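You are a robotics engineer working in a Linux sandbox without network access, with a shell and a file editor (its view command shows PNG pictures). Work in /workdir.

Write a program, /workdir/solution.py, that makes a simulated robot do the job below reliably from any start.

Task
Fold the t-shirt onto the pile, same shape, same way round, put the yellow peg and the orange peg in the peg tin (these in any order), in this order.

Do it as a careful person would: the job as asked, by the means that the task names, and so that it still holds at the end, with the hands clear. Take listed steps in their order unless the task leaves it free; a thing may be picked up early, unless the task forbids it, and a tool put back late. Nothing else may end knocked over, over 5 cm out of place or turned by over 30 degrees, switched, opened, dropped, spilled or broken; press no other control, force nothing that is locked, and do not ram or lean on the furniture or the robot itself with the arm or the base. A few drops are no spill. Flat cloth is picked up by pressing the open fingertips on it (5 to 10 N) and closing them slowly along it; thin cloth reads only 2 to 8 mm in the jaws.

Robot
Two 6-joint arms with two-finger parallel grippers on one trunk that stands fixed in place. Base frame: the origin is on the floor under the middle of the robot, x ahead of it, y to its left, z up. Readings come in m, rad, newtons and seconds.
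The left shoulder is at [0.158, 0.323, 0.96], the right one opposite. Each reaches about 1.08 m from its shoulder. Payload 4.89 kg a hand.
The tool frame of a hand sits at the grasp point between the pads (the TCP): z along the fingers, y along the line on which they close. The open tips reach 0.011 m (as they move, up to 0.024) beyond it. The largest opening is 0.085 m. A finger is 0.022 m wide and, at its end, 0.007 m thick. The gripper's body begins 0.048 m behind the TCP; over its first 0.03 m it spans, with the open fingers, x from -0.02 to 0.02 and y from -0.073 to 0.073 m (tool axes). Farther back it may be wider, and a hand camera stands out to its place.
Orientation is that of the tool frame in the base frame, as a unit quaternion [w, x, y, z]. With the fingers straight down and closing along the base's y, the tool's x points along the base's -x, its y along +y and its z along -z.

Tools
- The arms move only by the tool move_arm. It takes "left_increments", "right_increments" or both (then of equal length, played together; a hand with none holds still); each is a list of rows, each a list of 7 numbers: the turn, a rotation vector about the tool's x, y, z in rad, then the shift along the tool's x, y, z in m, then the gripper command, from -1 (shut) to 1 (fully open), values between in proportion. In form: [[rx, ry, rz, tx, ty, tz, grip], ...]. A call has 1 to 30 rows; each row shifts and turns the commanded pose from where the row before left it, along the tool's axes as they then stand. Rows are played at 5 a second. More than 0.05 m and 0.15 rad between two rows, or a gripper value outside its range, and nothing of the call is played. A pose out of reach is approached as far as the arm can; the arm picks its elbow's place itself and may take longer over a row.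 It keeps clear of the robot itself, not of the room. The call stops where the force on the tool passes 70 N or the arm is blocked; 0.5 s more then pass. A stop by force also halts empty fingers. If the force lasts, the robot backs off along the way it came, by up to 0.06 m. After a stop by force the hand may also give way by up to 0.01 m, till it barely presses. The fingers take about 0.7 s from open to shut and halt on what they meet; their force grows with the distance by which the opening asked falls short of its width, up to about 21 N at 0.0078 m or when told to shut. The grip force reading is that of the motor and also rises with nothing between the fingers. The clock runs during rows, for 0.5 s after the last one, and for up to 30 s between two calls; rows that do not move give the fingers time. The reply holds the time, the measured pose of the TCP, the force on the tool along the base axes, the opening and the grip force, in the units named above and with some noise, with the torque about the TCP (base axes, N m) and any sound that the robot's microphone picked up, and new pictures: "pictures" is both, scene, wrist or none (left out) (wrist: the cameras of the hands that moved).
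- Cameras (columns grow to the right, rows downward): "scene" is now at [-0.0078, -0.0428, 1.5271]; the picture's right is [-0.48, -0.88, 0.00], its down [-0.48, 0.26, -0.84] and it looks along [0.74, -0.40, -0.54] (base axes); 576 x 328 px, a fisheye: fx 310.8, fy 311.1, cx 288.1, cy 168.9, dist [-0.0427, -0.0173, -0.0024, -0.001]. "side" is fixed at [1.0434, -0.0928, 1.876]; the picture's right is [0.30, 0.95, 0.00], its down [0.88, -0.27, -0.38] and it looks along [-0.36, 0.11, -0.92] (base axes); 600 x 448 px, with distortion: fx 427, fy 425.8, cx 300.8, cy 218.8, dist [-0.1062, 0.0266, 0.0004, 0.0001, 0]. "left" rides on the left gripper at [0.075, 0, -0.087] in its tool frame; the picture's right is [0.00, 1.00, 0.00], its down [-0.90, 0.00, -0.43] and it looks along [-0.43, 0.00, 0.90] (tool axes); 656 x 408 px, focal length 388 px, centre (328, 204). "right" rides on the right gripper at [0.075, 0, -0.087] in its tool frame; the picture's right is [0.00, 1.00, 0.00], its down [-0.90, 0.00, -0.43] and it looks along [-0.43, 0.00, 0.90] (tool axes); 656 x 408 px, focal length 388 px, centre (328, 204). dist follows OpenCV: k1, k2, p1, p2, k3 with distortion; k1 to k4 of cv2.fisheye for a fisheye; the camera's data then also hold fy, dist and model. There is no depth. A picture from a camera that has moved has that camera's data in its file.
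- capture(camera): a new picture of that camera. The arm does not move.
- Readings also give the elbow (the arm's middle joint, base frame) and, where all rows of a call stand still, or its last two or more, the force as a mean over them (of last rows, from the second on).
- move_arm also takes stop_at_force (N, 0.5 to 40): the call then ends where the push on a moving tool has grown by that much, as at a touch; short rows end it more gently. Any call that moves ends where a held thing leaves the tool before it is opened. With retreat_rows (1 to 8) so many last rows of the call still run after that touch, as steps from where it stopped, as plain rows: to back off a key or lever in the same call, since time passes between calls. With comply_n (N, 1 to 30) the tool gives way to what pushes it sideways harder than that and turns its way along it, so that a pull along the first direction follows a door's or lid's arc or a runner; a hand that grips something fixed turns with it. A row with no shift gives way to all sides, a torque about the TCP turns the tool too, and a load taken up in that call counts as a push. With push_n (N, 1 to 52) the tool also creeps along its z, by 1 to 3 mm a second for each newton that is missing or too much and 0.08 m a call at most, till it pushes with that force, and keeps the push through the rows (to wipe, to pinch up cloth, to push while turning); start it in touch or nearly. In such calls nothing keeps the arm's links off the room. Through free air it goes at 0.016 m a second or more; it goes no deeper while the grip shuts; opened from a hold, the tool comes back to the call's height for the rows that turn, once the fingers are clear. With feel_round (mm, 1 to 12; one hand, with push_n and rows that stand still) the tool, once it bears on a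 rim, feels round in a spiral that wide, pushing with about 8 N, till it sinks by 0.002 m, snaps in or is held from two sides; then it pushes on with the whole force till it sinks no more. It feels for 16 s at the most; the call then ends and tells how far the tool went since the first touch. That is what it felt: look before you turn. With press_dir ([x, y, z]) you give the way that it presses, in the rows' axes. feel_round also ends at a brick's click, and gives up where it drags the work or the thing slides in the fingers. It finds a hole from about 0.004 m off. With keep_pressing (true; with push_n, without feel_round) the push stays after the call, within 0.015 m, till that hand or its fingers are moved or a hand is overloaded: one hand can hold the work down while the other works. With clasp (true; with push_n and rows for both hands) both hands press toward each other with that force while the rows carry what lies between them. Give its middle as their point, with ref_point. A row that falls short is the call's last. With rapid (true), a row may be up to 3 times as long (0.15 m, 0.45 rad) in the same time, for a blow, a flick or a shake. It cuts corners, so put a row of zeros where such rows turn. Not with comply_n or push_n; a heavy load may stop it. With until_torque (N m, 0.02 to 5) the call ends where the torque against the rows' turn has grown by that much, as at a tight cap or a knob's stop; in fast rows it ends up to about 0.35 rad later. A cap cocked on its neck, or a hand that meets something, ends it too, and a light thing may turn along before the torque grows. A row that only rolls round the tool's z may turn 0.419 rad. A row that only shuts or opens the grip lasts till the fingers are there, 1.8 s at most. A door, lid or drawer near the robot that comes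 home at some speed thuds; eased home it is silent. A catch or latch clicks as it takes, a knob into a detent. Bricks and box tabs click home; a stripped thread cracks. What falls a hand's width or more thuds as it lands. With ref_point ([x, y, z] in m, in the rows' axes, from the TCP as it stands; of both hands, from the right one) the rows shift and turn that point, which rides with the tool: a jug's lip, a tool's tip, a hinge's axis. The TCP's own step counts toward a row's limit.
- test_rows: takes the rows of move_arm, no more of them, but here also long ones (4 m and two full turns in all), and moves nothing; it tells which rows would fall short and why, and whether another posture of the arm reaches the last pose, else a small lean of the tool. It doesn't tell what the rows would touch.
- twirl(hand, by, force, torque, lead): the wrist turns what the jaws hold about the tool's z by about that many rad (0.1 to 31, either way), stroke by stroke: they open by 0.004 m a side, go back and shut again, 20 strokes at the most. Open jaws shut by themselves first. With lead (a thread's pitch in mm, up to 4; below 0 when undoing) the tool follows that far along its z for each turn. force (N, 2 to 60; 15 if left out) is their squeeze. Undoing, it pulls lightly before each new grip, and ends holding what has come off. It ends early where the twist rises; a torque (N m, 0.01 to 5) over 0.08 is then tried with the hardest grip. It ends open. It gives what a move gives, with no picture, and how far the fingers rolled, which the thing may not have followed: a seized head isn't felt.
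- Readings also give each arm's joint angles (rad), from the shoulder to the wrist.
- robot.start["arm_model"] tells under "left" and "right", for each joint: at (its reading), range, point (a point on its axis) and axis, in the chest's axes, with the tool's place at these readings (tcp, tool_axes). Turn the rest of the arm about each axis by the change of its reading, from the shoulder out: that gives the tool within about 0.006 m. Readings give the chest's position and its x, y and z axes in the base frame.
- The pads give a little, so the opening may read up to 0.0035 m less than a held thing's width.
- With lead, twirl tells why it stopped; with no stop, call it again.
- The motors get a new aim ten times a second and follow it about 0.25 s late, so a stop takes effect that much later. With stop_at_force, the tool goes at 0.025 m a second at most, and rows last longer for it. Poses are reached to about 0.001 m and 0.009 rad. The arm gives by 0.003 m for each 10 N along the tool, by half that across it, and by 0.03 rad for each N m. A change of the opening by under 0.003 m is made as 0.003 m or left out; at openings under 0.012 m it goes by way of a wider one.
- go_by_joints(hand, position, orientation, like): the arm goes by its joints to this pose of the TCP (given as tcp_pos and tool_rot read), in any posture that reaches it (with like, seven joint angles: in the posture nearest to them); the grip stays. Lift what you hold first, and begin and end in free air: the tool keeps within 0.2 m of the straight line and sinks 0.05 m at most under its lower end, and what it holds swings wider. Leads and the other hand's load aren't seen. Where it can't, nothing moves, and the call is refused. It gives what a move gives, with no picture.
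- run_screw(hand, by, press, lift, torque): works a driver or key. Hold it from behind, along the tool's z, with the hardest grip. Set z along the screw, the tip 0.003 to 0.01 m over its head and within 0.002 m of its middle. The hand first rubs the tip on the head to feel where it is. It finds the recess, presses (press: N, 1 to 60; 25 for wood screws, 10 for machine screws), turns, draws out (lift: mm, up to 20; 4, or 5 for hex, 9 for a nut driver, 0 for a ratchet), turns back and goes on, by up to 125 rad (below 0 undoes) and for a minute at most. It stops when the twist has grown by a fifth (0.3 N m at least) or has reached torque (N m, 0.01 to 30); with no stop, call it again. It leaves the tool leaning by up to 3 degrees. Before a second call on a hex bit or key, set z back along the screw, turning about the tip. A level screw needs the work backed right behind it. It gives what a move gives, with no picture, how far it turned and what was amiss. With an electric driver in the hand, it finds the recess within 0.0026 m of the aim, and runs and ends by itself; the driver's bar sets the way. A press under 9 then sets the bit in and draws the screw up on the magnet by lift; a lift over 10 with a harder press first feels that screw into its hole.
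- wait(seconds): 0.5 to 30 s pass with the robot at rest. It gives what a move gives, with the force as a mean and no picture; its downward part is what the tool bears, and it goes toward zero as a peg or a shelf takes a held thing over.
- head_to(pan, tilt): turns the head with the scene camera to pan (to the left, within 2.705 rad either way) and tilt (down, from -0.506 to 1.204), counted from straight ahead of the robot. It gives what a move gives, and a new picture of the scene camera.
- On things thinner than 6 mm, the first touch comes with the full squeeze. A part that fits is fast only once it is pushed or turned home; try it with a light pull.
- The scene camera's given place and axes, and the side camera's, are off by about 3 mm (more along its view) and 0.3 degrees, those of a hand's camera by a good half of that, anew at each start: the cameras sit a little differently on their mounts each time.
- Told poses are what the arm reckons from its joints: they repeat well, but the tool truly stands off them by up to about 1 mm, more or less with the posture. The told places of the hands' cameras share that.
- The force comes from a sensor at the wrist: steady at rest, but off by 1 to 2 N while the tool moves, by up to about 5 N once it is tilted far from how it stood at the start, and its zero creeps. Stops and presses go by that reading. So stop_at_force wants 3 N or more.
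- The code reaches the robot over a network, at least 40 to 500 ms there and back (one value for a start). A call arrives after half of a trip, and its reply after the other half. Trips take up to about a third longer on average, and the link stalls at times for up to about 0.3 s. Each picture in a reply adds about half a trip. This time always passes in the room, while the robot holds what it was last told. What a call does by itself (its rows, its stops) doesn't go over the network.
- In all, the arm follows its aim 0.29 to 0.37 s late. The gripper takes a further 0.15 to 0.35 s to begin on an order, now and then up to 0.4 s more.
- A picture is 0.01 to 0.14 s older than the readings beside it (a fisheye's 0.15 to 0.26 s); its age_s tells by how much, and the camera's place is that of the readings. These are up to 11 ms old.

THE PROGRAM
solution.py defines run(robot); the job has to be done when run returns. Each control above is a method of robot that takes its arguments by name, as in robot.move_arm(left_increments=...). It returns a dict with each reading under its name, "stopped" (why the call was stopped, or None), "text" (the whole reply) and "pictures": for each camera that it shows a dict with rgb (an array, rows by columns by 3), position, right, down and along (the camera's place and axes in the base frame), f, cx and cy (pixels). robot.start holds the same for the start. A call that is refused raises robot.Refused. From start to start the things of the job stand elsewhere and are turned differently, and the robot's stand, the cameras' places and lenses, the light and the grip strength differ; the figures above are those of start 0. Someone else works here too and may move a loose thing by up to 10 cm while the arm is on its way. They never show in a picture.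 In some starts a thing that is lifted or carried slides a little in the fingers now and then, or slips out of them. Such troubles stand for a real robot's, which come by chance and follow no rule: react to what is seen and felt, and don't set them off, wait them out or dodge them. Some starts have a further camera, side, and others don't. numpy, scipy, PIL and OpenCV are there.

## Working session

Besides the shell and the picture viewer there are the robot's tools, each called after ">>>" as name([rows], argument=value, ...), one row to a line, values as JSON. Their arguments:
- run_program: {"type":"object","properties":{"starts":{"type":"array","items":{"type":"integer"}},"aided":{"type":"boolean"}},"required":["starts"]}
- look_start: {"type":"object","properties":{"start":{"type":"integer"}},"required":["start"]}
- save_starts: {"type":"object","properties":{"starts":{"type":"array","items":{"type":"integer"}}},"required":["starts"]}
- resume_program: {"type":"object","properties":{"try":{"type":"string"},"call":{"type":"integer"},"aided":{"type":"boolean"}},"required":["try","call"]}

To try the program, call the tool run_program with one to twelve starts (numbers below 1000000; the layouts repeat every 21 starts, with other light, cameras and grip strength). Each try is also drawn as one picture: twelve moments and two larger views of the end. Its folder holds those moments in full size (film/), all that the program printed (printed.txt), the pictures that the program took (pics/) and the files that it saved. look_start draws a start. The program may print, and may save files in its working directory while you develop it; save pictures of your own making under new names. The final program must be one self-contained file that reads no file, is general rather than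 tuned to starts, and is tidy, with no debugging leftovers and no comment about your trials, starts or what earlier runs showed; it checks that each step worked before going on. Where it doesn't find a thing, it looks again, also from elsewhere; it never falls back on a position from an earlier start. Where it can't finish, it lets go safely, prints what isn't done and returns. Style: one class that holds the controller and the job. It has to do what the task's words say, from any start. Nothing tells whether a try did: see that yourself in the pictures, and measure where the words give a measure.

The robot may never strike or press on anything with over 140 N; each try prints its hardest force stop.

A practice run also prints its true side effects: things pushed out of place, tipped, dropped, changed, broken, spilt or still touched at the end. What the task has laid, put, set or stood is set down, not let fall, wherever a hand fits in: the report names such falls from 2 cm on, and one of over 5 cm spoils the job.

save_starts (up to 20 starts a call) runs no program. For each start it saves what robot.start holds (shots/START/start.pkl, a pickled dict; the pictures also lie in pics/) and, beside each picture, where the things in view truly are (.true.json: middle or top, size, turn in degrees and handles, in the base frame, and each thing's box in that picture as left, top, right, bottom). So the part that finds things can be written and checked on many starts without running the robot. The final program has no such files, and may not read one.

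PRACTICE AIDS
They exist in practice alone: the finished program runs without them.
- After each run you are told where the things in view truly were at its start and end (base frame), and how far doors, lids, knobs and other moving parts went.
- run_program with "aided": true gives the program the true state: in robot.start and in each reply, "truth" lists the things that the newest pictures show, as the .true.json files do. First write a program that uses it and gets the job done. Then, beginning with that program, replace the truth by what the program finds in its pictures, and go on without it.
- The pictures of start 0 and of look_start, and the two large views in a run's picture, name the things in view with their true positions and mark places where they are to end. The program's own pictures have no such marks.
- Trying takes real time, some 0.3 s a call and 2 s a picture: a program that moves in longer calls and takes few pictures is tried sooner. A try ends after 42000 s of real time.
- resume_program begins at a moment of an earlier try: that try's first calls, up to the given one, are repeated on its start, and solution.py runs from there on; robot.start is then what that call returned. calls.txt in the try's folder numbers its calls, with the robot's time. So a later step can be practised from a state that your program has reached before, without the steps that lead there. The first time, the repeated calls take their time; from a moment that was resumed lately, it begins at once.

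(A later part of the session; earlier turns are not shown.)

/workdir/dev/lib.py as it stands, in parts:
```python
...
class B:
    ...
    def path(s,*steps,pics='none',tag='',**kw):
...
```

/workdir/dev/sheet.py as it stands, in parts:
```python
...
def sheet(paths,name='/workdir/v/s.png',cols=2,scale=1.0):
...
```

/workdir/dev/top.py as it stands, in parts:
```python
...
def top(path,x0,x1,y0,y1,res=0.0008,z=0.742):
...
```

View /workdir/start0/pics/000_side.png

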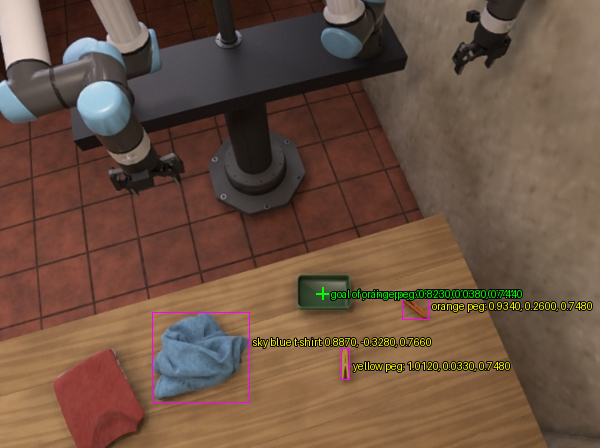

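```bash
cd /workdir; ls runs/006_start24 runs/006_start24/pics; cat runs/006_start24/printed.txt | cut -c1-260 | head -60; cat dev/grid.py dev/top.py dev/sheet.py dev/cam.py; nproc; free -g
```

```text
runs/006_start24:
calls.txt
film
film.png
pics
printed.txt
solution.py

runs/006_start24/pics:
000_left.json
000_left.png
000_right.json
000_right.png
000_scene.json
000_scene.png
000_side.json
000_side.png
001_scene.json
001_scene.png
002_scene.json
002_scene.png
003_left.json
003_left.png
003_right.json
003_right.png
005_left.json
005_left.png
005_right.json
005_right.png
005_scene.json
005_scene.png
006_scene.json
006_scene.png
007_side.json
007_side.png
008_left.json
008_left.png
008_right.json
008_right.png
009_side.json
009_side.png
010_left.json
010_left.png
010_right.json
010_right.png
012_left.json
012_left.png
012_right.json
012_right.png
014_side.json
014_side.png
015_right.json
015_right.png
016_left.json
016_left.png
016_right.json
016_right.png
018_side.json
018_side.png
019_right.json
019_right.png
020_right.json
020_right.png
022_right.json
022_right.png
022_scene.json
022_scene.png
023_side.json
023_side.png
024_scene.json
024_scene.png
025_left.json
025_left.png
025_right.json
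025_right.png
026_side.json
026_side.png
{'edge': 0.7, 'yc': -0.04, 'pile': (0.93, -0.41, -4), 'dz': 0.025, 'swing': 2, 'one': 1}
[1.3 | 5] head_to  l: p[0.637 0.328 1.039] F[ 0.1 -0.2  0. ] o0.0852 g0.1 r: p[ 0.555 -0.074  1.098] F[ 0.   0.4 -0.2] o0.0852 g0.0
     0.813 [[0.913, -0.103, 0.741], [0.874, -0.048, 0.741], [0.849, -0.014, 0.745], [0.967, -0.165, 0.741]] 0.24 [0.884, 0.017, 0.741]
[13.4 | 1166] move_arm pinch A (24 rows R) l: p[0.932 0.103 1.187] F[-2.9 -4.5 -1.3] o0.0048 g7.9 r: p[ 0.932 -0.183  1.211] F[0.9 1.1 3.5] o0.0052 g39.6
     1.22 [[0.897, -0.206, 0.929], [0.926, 0.033, 0.845], [0.913, 0.083, 1.018], [0.937, -0.177, 1.181]] 0.13 [0.939, 0.067, 1.159]
[19.1 | 1623] move_arm lay A (22 rows R) l: p[0.68  0.32  0.971] F[ 0.4  0.  -0.4] o0.0848 g0.2 r: p[ 0.779 -0.04   1.15 ] F[ 0.3 -0.1  0.8] o0.0852 g0.2
     0.771 [[0.881, -0.21, 0.742], [0.966, 0.041, 0.742], [0.75, 0.104, 0.771], [0.713, -0.207, 0.593]] 0.54 [0.691, 0.034, 0.58]
[25.9 | 2007] move_arm pinch B (29 rows R) l: p[0.782 0.103 1.245] F[-3.4 -7.3 -1.6] o0.004 g39.5 r: p[ 0.782 -0.182  1.245] F[1.3 6.8 5. ] o0.0028 g39.6
     1.25 [[0.812, -0.168, 1.228], [0.813, 0.095, 1.227], [0.823, 0.097, 0.908], [0.746, -0.176, 0.919]] 0.16 [0.795, -0.032, 0.839]
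[30.0 | 2151] move_arm lay B (15 rows R) l: p[0.74  0.102 0.785] F[ -1.2 -11.2   0. ] o0.004 g39.9 r: p[ 0.739 -0.181  0.784] F[-0.5  8.4  1.6] o0.0028 g40.0
     0.779 [[0.748, -0.16, 0.755], [0.752, 0.085, 0.759], [1.002, 0.127, 0.744], [0.98, -0.232, 0.748]] 0.7 [1.102, -0.032, 0.742]
[34.4 | 2373] move_arm corners in (14 rows R) l: p[0.68  0.32  0.971] F[ 0.3  0.2 -0.1] o0.0852 g0.0 r: p[ 0.857 -0.042  1.169] F[ 1.1 -1.2  2. ] o0.0848 g0.1
     0.779 [[0.731, -0.071, 0.755], [0.74, -0.009, 0.758], [1.002, 0.127, 0.744], [0.98, -0.232, 0.748]] 0.64 [1.102, -0.032, 0.742]
left sleeve u 0.13114442501143486 v 0.09650634325128098
right sleeve u 0.16728997595414213 v 0.12633552702234654
[39.1 | 2535] move_arm pinch C (14 rows R) l: p[0.963 0.077 0.769] F[-0.5 -0.1  4.5] o0.0032 g39.3 r: p[ 0.944 -0.185  0.765] F[-0.4  0.5  4.5] o0.004 g8.7
     0.779 [[0.731, -0.07, 0.754], [0.74, -0.008, 0.758], [0.98, 0.11, 0.753], [0.965, -0.212, 0.749]] 0.61 [1.101, -0.032, 0.743]
[46.4 | 2723] move_arm sleeves (24 rows R) l: p[0.68  0.32  0.971] F[0.2 0.2 0. ] o0.0852 g0.0 r: p[ 0.857 -0.042  1.169] F[ 1.3 -1.3  2.1] o0.0848 g0.2
     0.784 [[0.731, -0.069, 0.754], [0.742, -0.006, 0.758], [0.957, 0.073, 0.767], [0.958, -0.076, 0.778]] 0.5 [1.102, -0.032, 0.744]
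length 0.36554137932660935
[50.5 | 2789] move_arm pinch D (15 rows R) l: p[0.68  0.32  0.971] F[0.3 0.1 0. ] o0.0852 g0.1 r: p[ 0.772 -0.037  0.766] F[-1.  -1.1  6.4] o0.0048 g27.5
     0.792 [[0.757, -0.065, 0.763], [0.761, -0.009, 0.761], [0.957, 0.075, 0.768], [0.958, -0.077, 0.778]] 0.48 [1.102, -0.032, 0.744]
[56.6 | 2942] move_arm fold D (24 rows R) l: p[0.68 0.32 0.97] F[0.4 0.2 0.3] o0.0852 g0.2 r: p[ 0.74  -0.041  1.049] F[ 0.   0.2 -0.4] o0.0848 g0.0
     0.804 [[0.793, -0.014, 0.77], [0.892, -0.012, 0.782], [0.865, 0.126, 0.752], [0.838, -0.072, 0.752]] 0.28 [0.957, -0.042, 0.744]
corners [[ 0.914 -0.122]
 [ 0.858  0.134]
 [ 0.781  0.109]
 [ 0.773 -0.144]]
packet length 0.1796109926623037
[61.8 | 3113] move_arm pinch E (15 rows R) l: p[0.679 0.32  0.971] F[ 0.2  0.3 -0.2] o0.0852 g0.1 r: p[ 0.819 -0.017  0.77 ] F[-1.   0.5 12.7] o0.0104 g13.5
     0.807 [[0.816, -0.01, 0.79], [0.892, -0.012, 0.779], [0.867, 0.127, 0.752], [0.841, -0.071, 0.751]] 0.26 [0.958, -0.043, 0.745]
[68.0 | 3428] move_arm carry (22 rows R) l: p[0.68  0.32  0.971] F[0.7 0.2 0.2] o0.0852 g0.0 r: p[ 0.983 -0.414  1.062] F[ 1.1 -0.1  0.6] o0.0068 g28.8
     1.082 [[0.978, -0.417, 1.082], [0.951, -0.418, 0.928], [1.05, -0.492, 0.871], [0.986, -0.364, 0.992]] 0.15 [0.94, -0.399, 0.893]
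[72.2 | 3604] move_arm place (15 rows) l: p[0.68  0.32  0.971] F[ 0.3 -0.2 -0.1] o0.0852 g0.0 r: p[ 0.771 -0.399  0.833] F[ 2.5 -0.3  5. ] o0.0248 g0.0
     0.85 [[0.774, -0.386, 0.805], [0.946, -0.415, 0.794], [1.013, -0.491, 0.787], [0.902, -0.365, 0.799]] 0.26 [0.957, -0.409, 0.783]
[74.1 | 3644] move_arm look (5 rows R) l: p[0.68 0.32 0.97] F[ 0.  -0.3  0.2] o0.0852 g0.1 r: p[ 0.85 -0.41  1.  ] F[ 0.5  0.1 -0.5] o0.0852 g0.1
     0.85 [[0.789, -0.39, 0.742], [0.946, -0.415, 0.794], [1.013, -0.491, 0.787], [0.901, -0.365, 0.799]] 0.26 [0.957, -0.409, 0.783]
import sys,glob,cv2,numpy as np
sys.path.insert(0,'/workdir/dev')
from top import top
# usage: grid.py pattern x0 x1 y0 y1 res run1 run2 ...
pat=sys.argv[1]; x0,x1,y0,y1,res=map(float,sys.argv[2:7]); rows=[]
for r in sys.argv[7:]:
    fs=[f for f in sorted(glob.glob(f'/workdir/runs/{r}/pics/{pat}.png')) if '/000_' not in f]
    ims=[]
    for f in fs:
        im=top(f,x0,x1,y0,y1,res,0.75); ims.append(im)
    rows.append(np.hstack(ims))
W=max(r.shape[1] for r in rows)
out=np.vstack([np.pad(r,((0,0),(0,W-r.shape[1]),(0,0))) for r in rows])
cv2.imwrite('/workdir/v/s.png',out); print(out.shape)
import sys; sys.path.insert(0,'/workdir/dev')
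from cam import *; from sheet import sheet
def top(path,x0,x1,y0,y1,res=0.0008,z=0.742):
    c=load(path); im=ortho(c,x0,x1,y0,y1,res,z)
    px=lambda x,y:(int((y1-y)/res),int((x1-x)/res))
    xs=np.arange(np.ceil(x0/0.05)*0.05,x1,0.05); ys=np.arange(np.ceil(y0/0.05)*0.05,y1,0.05)
    for x in xs:
        cv2.putText(im,f'{x:.2f}',px(x,y1),0,0.35,(255,255,255),1)
        for y in ys: cv2.drawMarker(im,px(x,y),(255,255,255),0,5)
    for y in ys: cv2.putText(im,f'{y:.2f}',px(x0+0.003,y+0.012),0,0.35,(255,255,255),1)
    return im
if __name__=='__main__':
    a=[float(x) for x in sys.argv[1:6]]
    sheet([top(p,*a) for p in sys.argv[6:]],cols=2 if len(sys.argv)>7 else 1)
import cv2, numpy as np, sys, os
def sheet(paths,name='/workdir/v/s.png',cols=2,scale=1.0):
    ims=[]
    for p in paths:
        im=cv2.imread(p) if isinstance(p,str) else p.copy()
        if scale!=1: im=cv2.resize(im,None,fx=scale,fy=scale,interpolation=cv2.INTER_CUBIC if scale>1 else cv2.INTER_AREA)
        if isinstance(p,str): cv2.putText(im,os.path.basename(p)[:-4],(5,18),0,0.55,(0,255,0),1)
        ims.append(im)
    h=max(i.shape[0] for i in ims); w=max(i.shape[1] for i in ims)
    rows=(len(ims)+cols-1)//cols
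    S=np.zeros((rows*h,cols*w,3),np.uint8)
    for k,i in enumerate(ims): S[k//cols*h:k//cols*h+i.shape[0],k%cols*w:k%cols*w+i.shape[1]]=i
    cv2.imwrite(name,S)
if __name__=='__main__':
    sheet(sys.argv[3:],cols=int(sys.argv[1]),scale=float(sys.argv[2]))
import numpy as np, cv2, json
def load(path):
    c=json.load(open(path[:-4]+'.json')); c['rgb']=cv2.imread(path)[:,:,::-1].copy(); return c
def project(c,P):
    A=np.array([c['right'],c['down'],c['along']],float); q=(np.asarray(P,float)-np.array(c['position']))@A.T
    z=np.maximum(q[...,2],1e-6); x=q[...,0]/z; y=q[...,1]/z
    m=c.get('model')
    if m=='fisheye':
        k=c['dist']; r=np.hypot(x,y)+1e-12; t=np.minimum(np.arctan(r),1.3); s=t*(1+k[0]*t**2+k[1]*t**4+k[2]*t**6+k[3]*t**8)/r; x=x*s;y=y*s
    elif m=='radial':
        k=c['dist']; r2=x*x+y*y; s=1+k[0]*r2+k[1]*r2*r2; x,y=x*s+2*k[2]*x*y+k[3]*(r2+2*x*x),y*s+k[2]*(r2+2*y*y)+2*k[3]*x*y
    return np.stack([c['f']*x+c['cx'],c.get('fy',c['f'])*y+c['cy']],-1)
def ray(c,uv):
    uv=np.asarray(uv,float).reshape(-1,1,2); K=np.array([[c['f'],0,c['cx']],[0,c.get('fy',c['f']),c['cy']],[0,0,1]])
    m=c.get('model')
    if m=='fisheye': n=cv2.fisheye.undistortPoints(uv,K,np.array(c['dist'],float))
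    elif m=='radial': n=cv2.undistortPoints(uv,K,np.array(c['dist'],float))
    else: n=cv2.undistortPoints(uv,K,None)
    n=n.reshape(-1,2); d=np.c_[n,np.ones(len(n))]@np.array([c['right'],c['down'],c['along']],float)
    return d/np.linalg.norm(d,axis=1,keepdims=True)
def onplane(c,uv,z):
    d=ray(c,uv); p=np.array(c['position']); return p+d*((z-p[2])/d[:,2])[:,None]
def ortho(c,x0,x1,y0,y1,res,z=0.74):
    xs=np.arange(x1,x0,-res); ys=np.arange(y1,y0,-res)
    P=np.stack([*np.meshgrid(xs,ys,indexing='ij'),np.full((len(xs),len(ys)),z)],-1)
    uv=project(c,P).astype(np.float32)
    return cv2.remap(np.ascontiguousarray(c['rgb'][:,:,::-1]),uv[...,0],uv[...,1],cv2.INTER_LINEAR)
2
               total        used        free      shared  buff/cache   available
Mem:               3           0           3           0           0           3
Swap:              0           0           0
```

```bash
cd /workdir; python dev/sheet.py 2 1.3 runs/006_start24/pics/{005_scene,006_scene,007_side,008_right}.png
```

```text
(no output)
```

View /workdir/v/s.png

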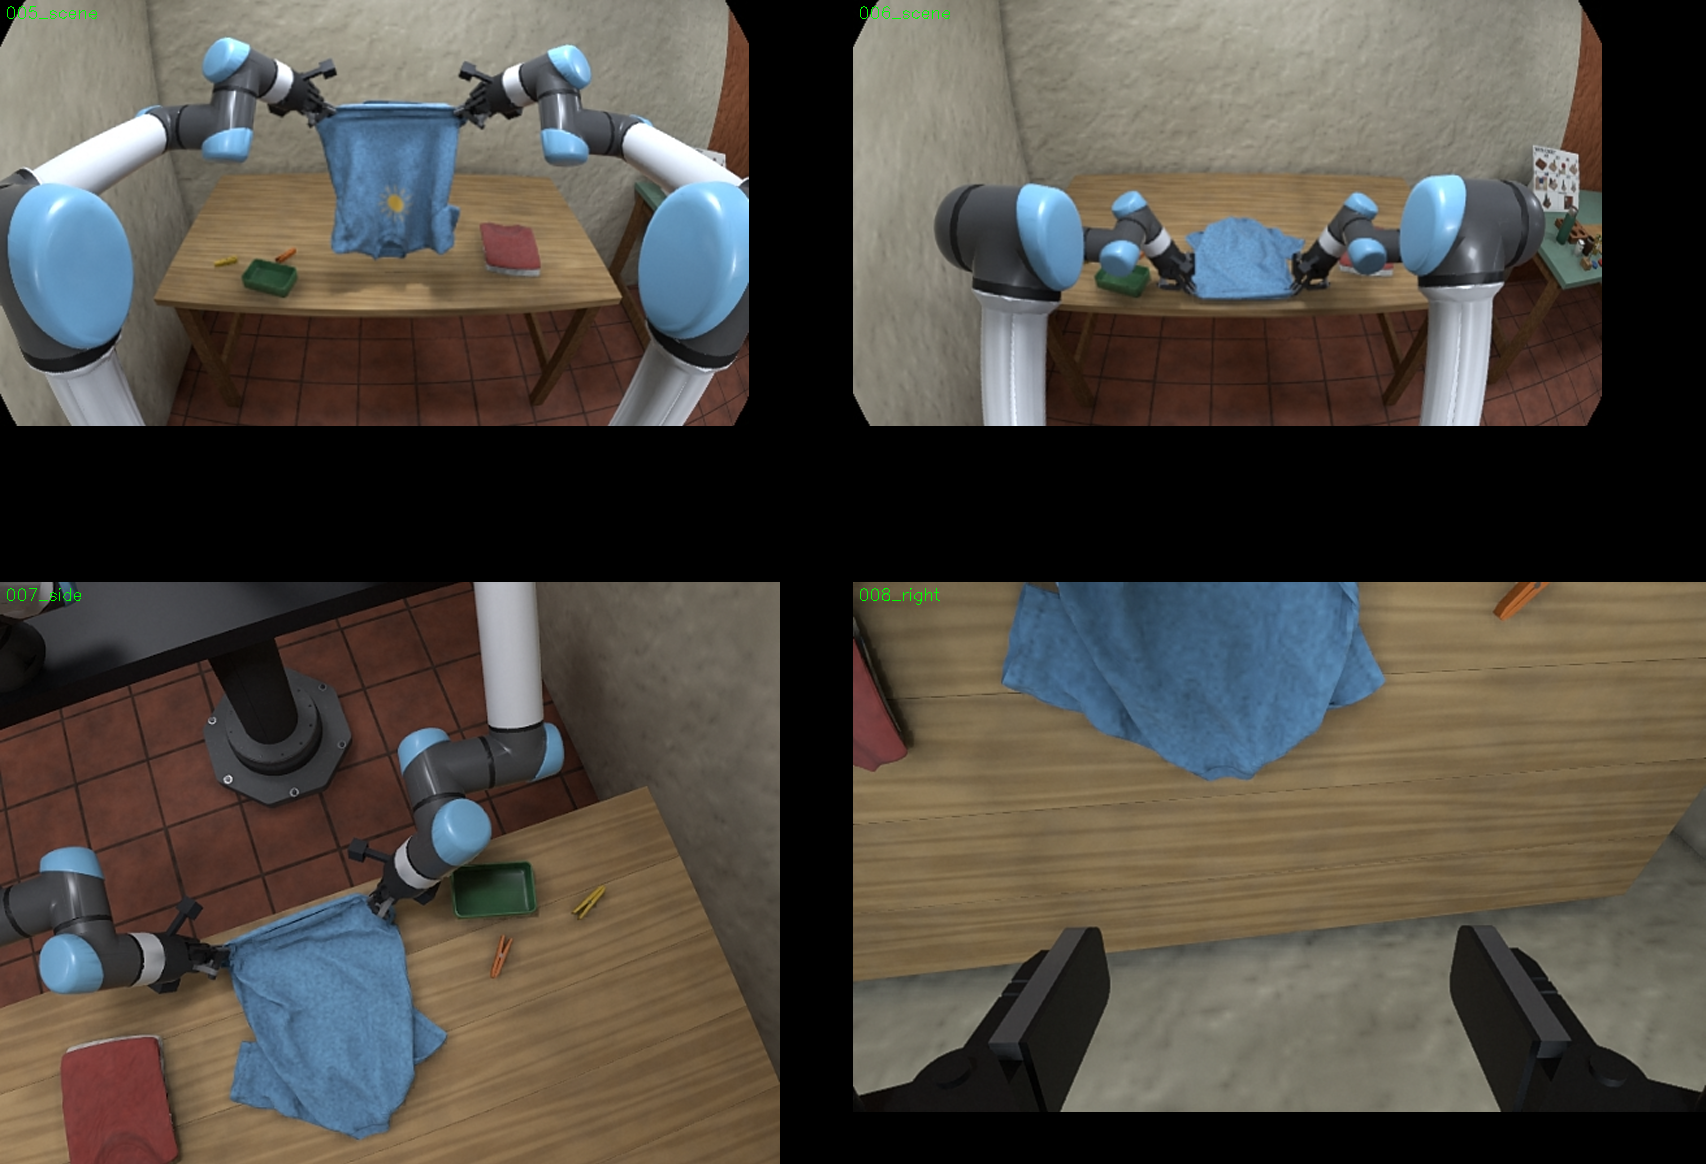

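```bash
cd /workdir; python - <<'E'
import sys; sys.path.insert(0,'dev')
from top import top; from sheet import sheet
import glob
ims=[]
for r,e in (('006_start10',.6),('006_start31',.6),('006_start14',.6),('006_start3',.7),('006_start24',.7)):
    ims.append(top(f'runs/{r}/pics/003_right.png',e-0.1,e+0.42,-0.35,0.25,0.001,0.745))
ims.append(top('runs/006_start24/pics/007_side.png',0.65,1.17,-0.35,0.25,0.001,0.745))
sheet(ims,cols=3)
E
cat dev/t2.py
```

```text
exec(open('/workdir/dev/h.py').read())
S=O('S',1); X=1.0; W=O('W',0.088)
def hem_in():
    pinch({h:(P((X-0.41,SG[h]*0.145),0,0,w=0.035),(0,-SG[h]*0.014)) for h in HANDS})
    f=lambda u,z,t:two(lambda h,g:P((X-0.41,g*u),z,0,D(t),-g*D(90)))
    b.path(f(0.12,0.04,0),f(0.08,0.045,-10),f(0.04,0.012,-25)); release(lambda h,g:(0,0))
def sleeves():
    pinch({h:(P((X-0.12,SG[h]*0.195),0,0,w=0.04),(0,-SG[h]*0.016)) for h in HANDS})
    for h,g in SG.items():
        f=lambda u,z,t:{h:P((X-0.115,g*u),z,0,D(t),-g*D(90))}
        b.path(f(0.16,0.05,0),f(0.08,0.075,-10),f(2*W-0.18,0.016,-25)); release(lambda h,g:(0,0),hs=[h])
def hem_over():
    pinch({h:(P((X-0.415,SG[h]*0.06),0,SG[h]*D(90),w=0.04),(0.016,0)) for h in HANDS})
    f=lambda v,z,t:two(lambda h,g:P((X-v,g*0.062),z,g*D(90),D(t),0))
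    b.path(f(0.385,0.06,10),f(0.28,0.14,0),f(0.14,0.1,-15),f(0.065,0.025,-30)); release(lambda h,g:(0,0),tag='hem over')
def lay_fold(x0,d,yaw=0):
    # hanging by the fold edge; d: direction of laying along x
    f=lambda x,z,t:two(lambda h,g:P((x,g*O('half',0.082)),z,b.cmd[h][3],D(t),0))
    r.pile=[x0,0,0]
    b.path(f(x0-d*0.13,0.29,0),f(x0-d*0.12,0.255,-d*10),f(x0+d*0.02,0.13,-d*35),f(x0+d*0.1,0.065,-d*55)); release(lambda h,g:(d*0.05,0),up=0.03); score()
if S in(1,2,5):
    r.c.flat((X,0),0,-1); r.run(0.3); hem_in(); sleeves(); r.shot('strip',size=0.5)
if S==1:
    pinch({h:(P((X-0.025,SG[h]*0.075),0,SG[h]*D(90),D(25),np.pi,w=0.04),(-0.012,0)) for h in HANDS})
    f=lambda v,z,t:two(lambda h,g:P((X-v,g*0.078),z,g*D(90),D(t),0))
    b.path(f(0.06,0.07,-30),f(0.18,0.16,0)); r.shot('mid','side',size=0.4); b.path(f(0.33,0.11,35),f(0.425,0.03,55)); r.shot('down','side',size=0.4); release(lambda h,g:(-0.05,0),up=0.03); score()
if S==2:
    hem_over(); x=r.c.x[:,0].min()
    pinch({h:(P((x+0.012,SG[h]*0.075),0,SG[h]*D(90),w=0.06),(0.015,0)) for h in HANDS})
    f=lambda x,z,t:two(lambda h,g:P((x,g*0.078),z,g*D(90),D(t),0))
    b.path(f(x+0.08,0.1,10),f(x+0.2,0.22,0),f(x+0.2,0.3,0),{'n':3}); r.shot('hang','front',size=0.4); lay_fold(x+0.3,1)
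if S==5:
    hem_over()
    pinch({h:(P((X-0.04,SG[h]*0.07),0,SG[h]*D(90),D(20),np.pi,w=0.065),(-0.012,0)) for h in HANDS})
    f=lambda x,z,t:two(lambda h,g:P((x,g*0.073),z,g*D(90),D(t),0))
    b.path(f(X-0.1,0.1,-15),f(X-0.2,0.22,0),f(X-0.2,0.3,0),{'n':3}); r.shot('hang','front',size=0.4); kw['half']=0.073; lay_fold(X-0.3,-1)
def tuck(g,va,vb,top=0.13,z=0,u=0.09,y0=0):
    hs={'left':va,'right':vb}
    pinch({h:(P((X-v,y0+g*u),0,0,w=O('pw',0.035)),(0,0)) for h,v in hs.items()},z=z)
    f=lambda u,zz,t:{h:P((X-v+(0.003 if h=='left' else -0.003),y0+g*u),zz+z,0,D(t),-g*D(90)) for h,v in hs.items()}
    b.path(f(0.04,0.07,0),f(-0.01,top,0),{'n':2},f(0.0,top-0.04,10),f(0.05,0.04,30),f(0.075,0.018,50)); release(lambda h,g_:(0,g*0.04),up=0.04)
if S==3:
    r.c.flat((X,0),0,1); r.run(0.3); tuck(1,0.05,0.4); r.shot('tuck'); tuck(-1,0.05,0.4); r.shot('tuck')
    pinch({h:(P((X-0.225,SG[h]*0.075),0,SG[h]*D(90),w=0.04),(0,0)) for h in HANDS})
    f=lambda x,z,t:two(lambda h,g:P((x,g*0.078),z,g*D(90),D(t),0))
    b.path(f(X-0.225,0.3,0),{'n':3}); r.shot('hang','front',size=0.4); lay_fold(X-0.3,-1)
if S==4:
    r.c.flat((X,0),0,1); r.run(0.3)
    pinch({h:(P((X-0.225,SG[h]*0.125),0,SG[h]*D(90),w=0.035),(0,0)) for h in HANDS})
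    f=lambda x,z,t:two(lambda h,g:P((x,g*0.127),z,g*D(90),D(t),0))
    b.path(f(X-0.225,0.3,0),{'n':3}); kw['half']=0.127; lay_fold(X-0.115,-1)
    tuck(1,0.05,0.2,z=0.042,top=0.14); r.shot('tuck',size=0.4); tuck(-1,0.05,0.2,z=0.042,top=0.14); score()
done()Traceback (most recent call last):
  File "<stdin>", line 6, in <module>
  File "/workdir/dev/top.py", line 4, in top
    c=load(path); im=ortho(c,x0,x1,y0,y1,res,z)
  File "/workdir/dev/cam.py", line 3, in load
    c=json.load(open(path[:-4]+'.json')); c['rgb']=cv2.imread(path)[:,:,::-1].copy(); return c
                ~~~~^^^^^^^^^^^^^^^^^^^
FileNotFoundError: [Errno 2] No such file or directory: 'runs/006_start14/pics/003_right.json'
```

View /workdir/v/s.png

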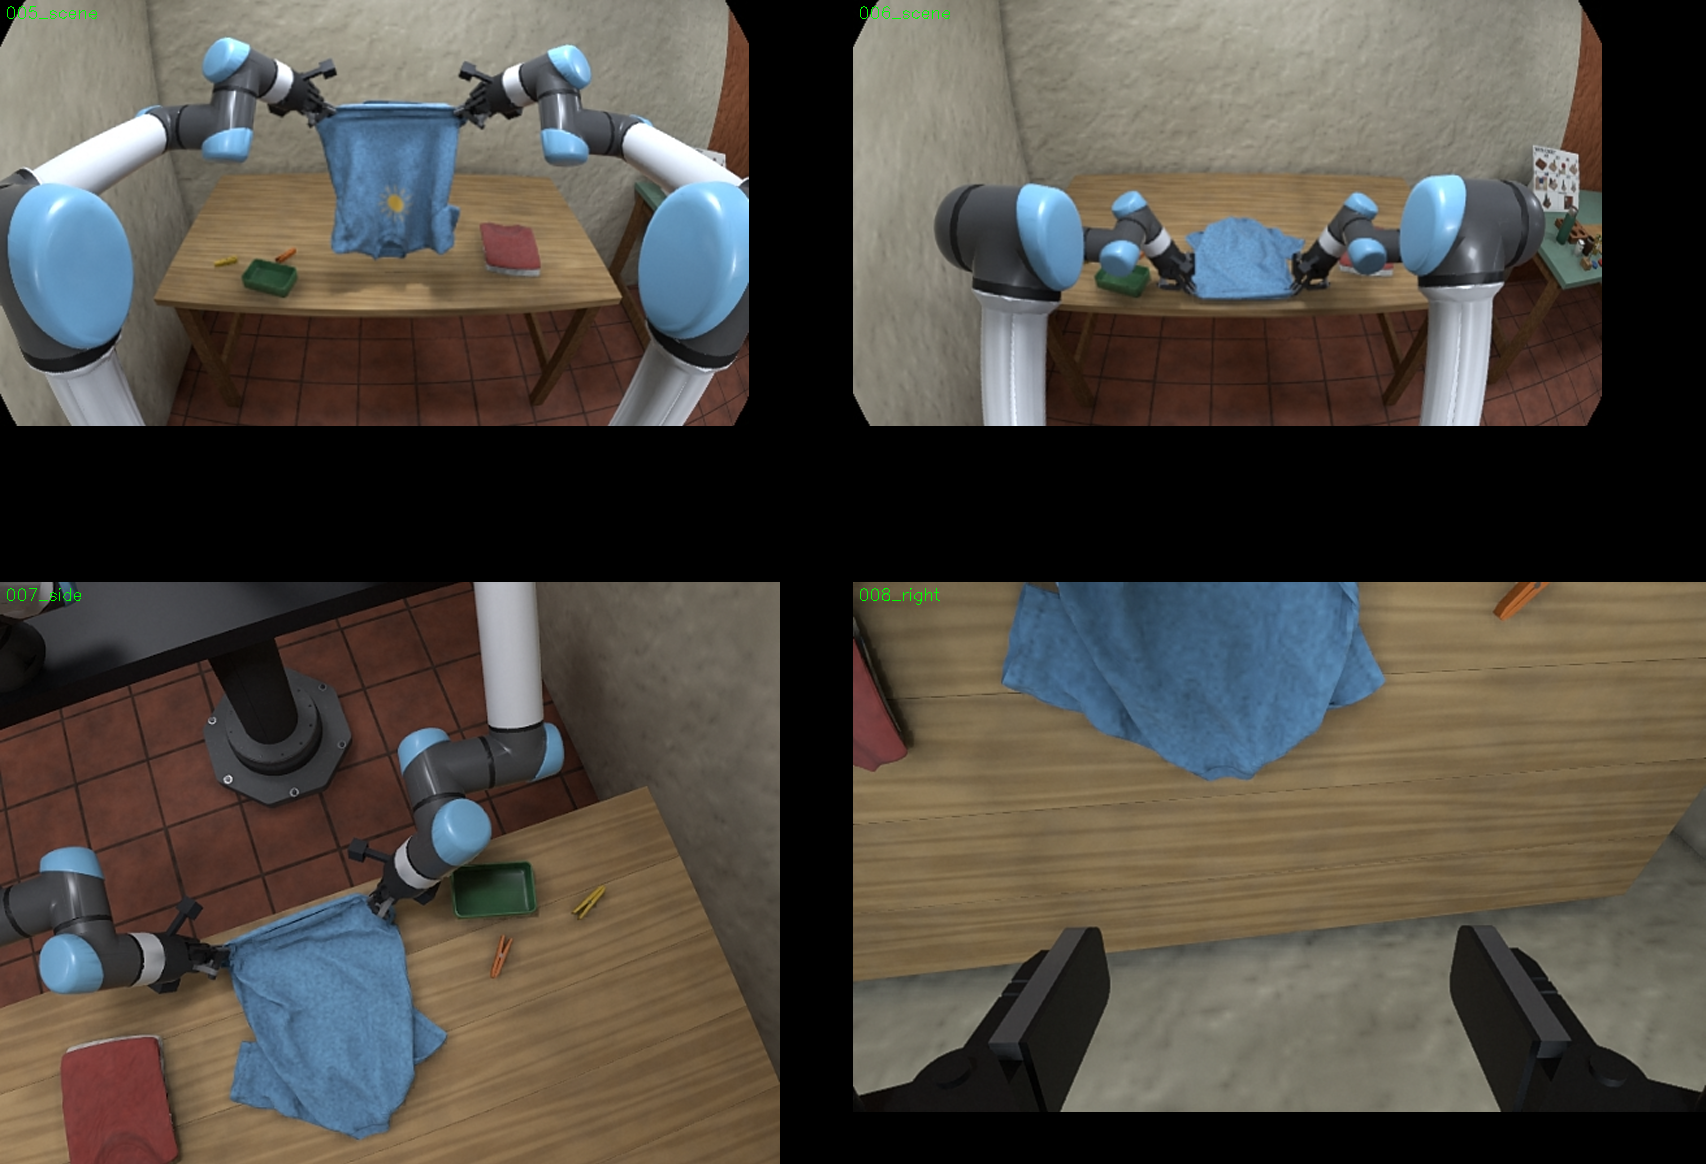

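```bash
cd /workdir; ls runs/*/pics/003_right.png; python - <<'E'
import sys; sys.path.insert(0,'dev')
from top import top; from sheet import sheet
import glob
ims=[]
for r,e in (('006_start10',.6),('006_start31',.6),('006_start12',.6),('006_start3',.7),('006_start24',.7)):
    ims.append(top(f'runs/{r}/pics/003_right.png',e-0.1,e+0.42,-0.35,0.25,0.001,0.745))
ims.append(top('runs/006_start24/pics/007_side.png',0.65,1.17,-0.35,0.25,0.001,0.745))
sheet(ims,cols=3)
E
```

```text
runs/003_start0/pics/003_right.png
runs/006_start10/pics/003_right.png
runs/006_start12/pics/003_right.png
runs/006_start24/pics/003_right.png
runs/006_start3/pics/003_right.png
runs/006_start31/pics/003_right.png
runs/007_start14/pics/003_right.png
```

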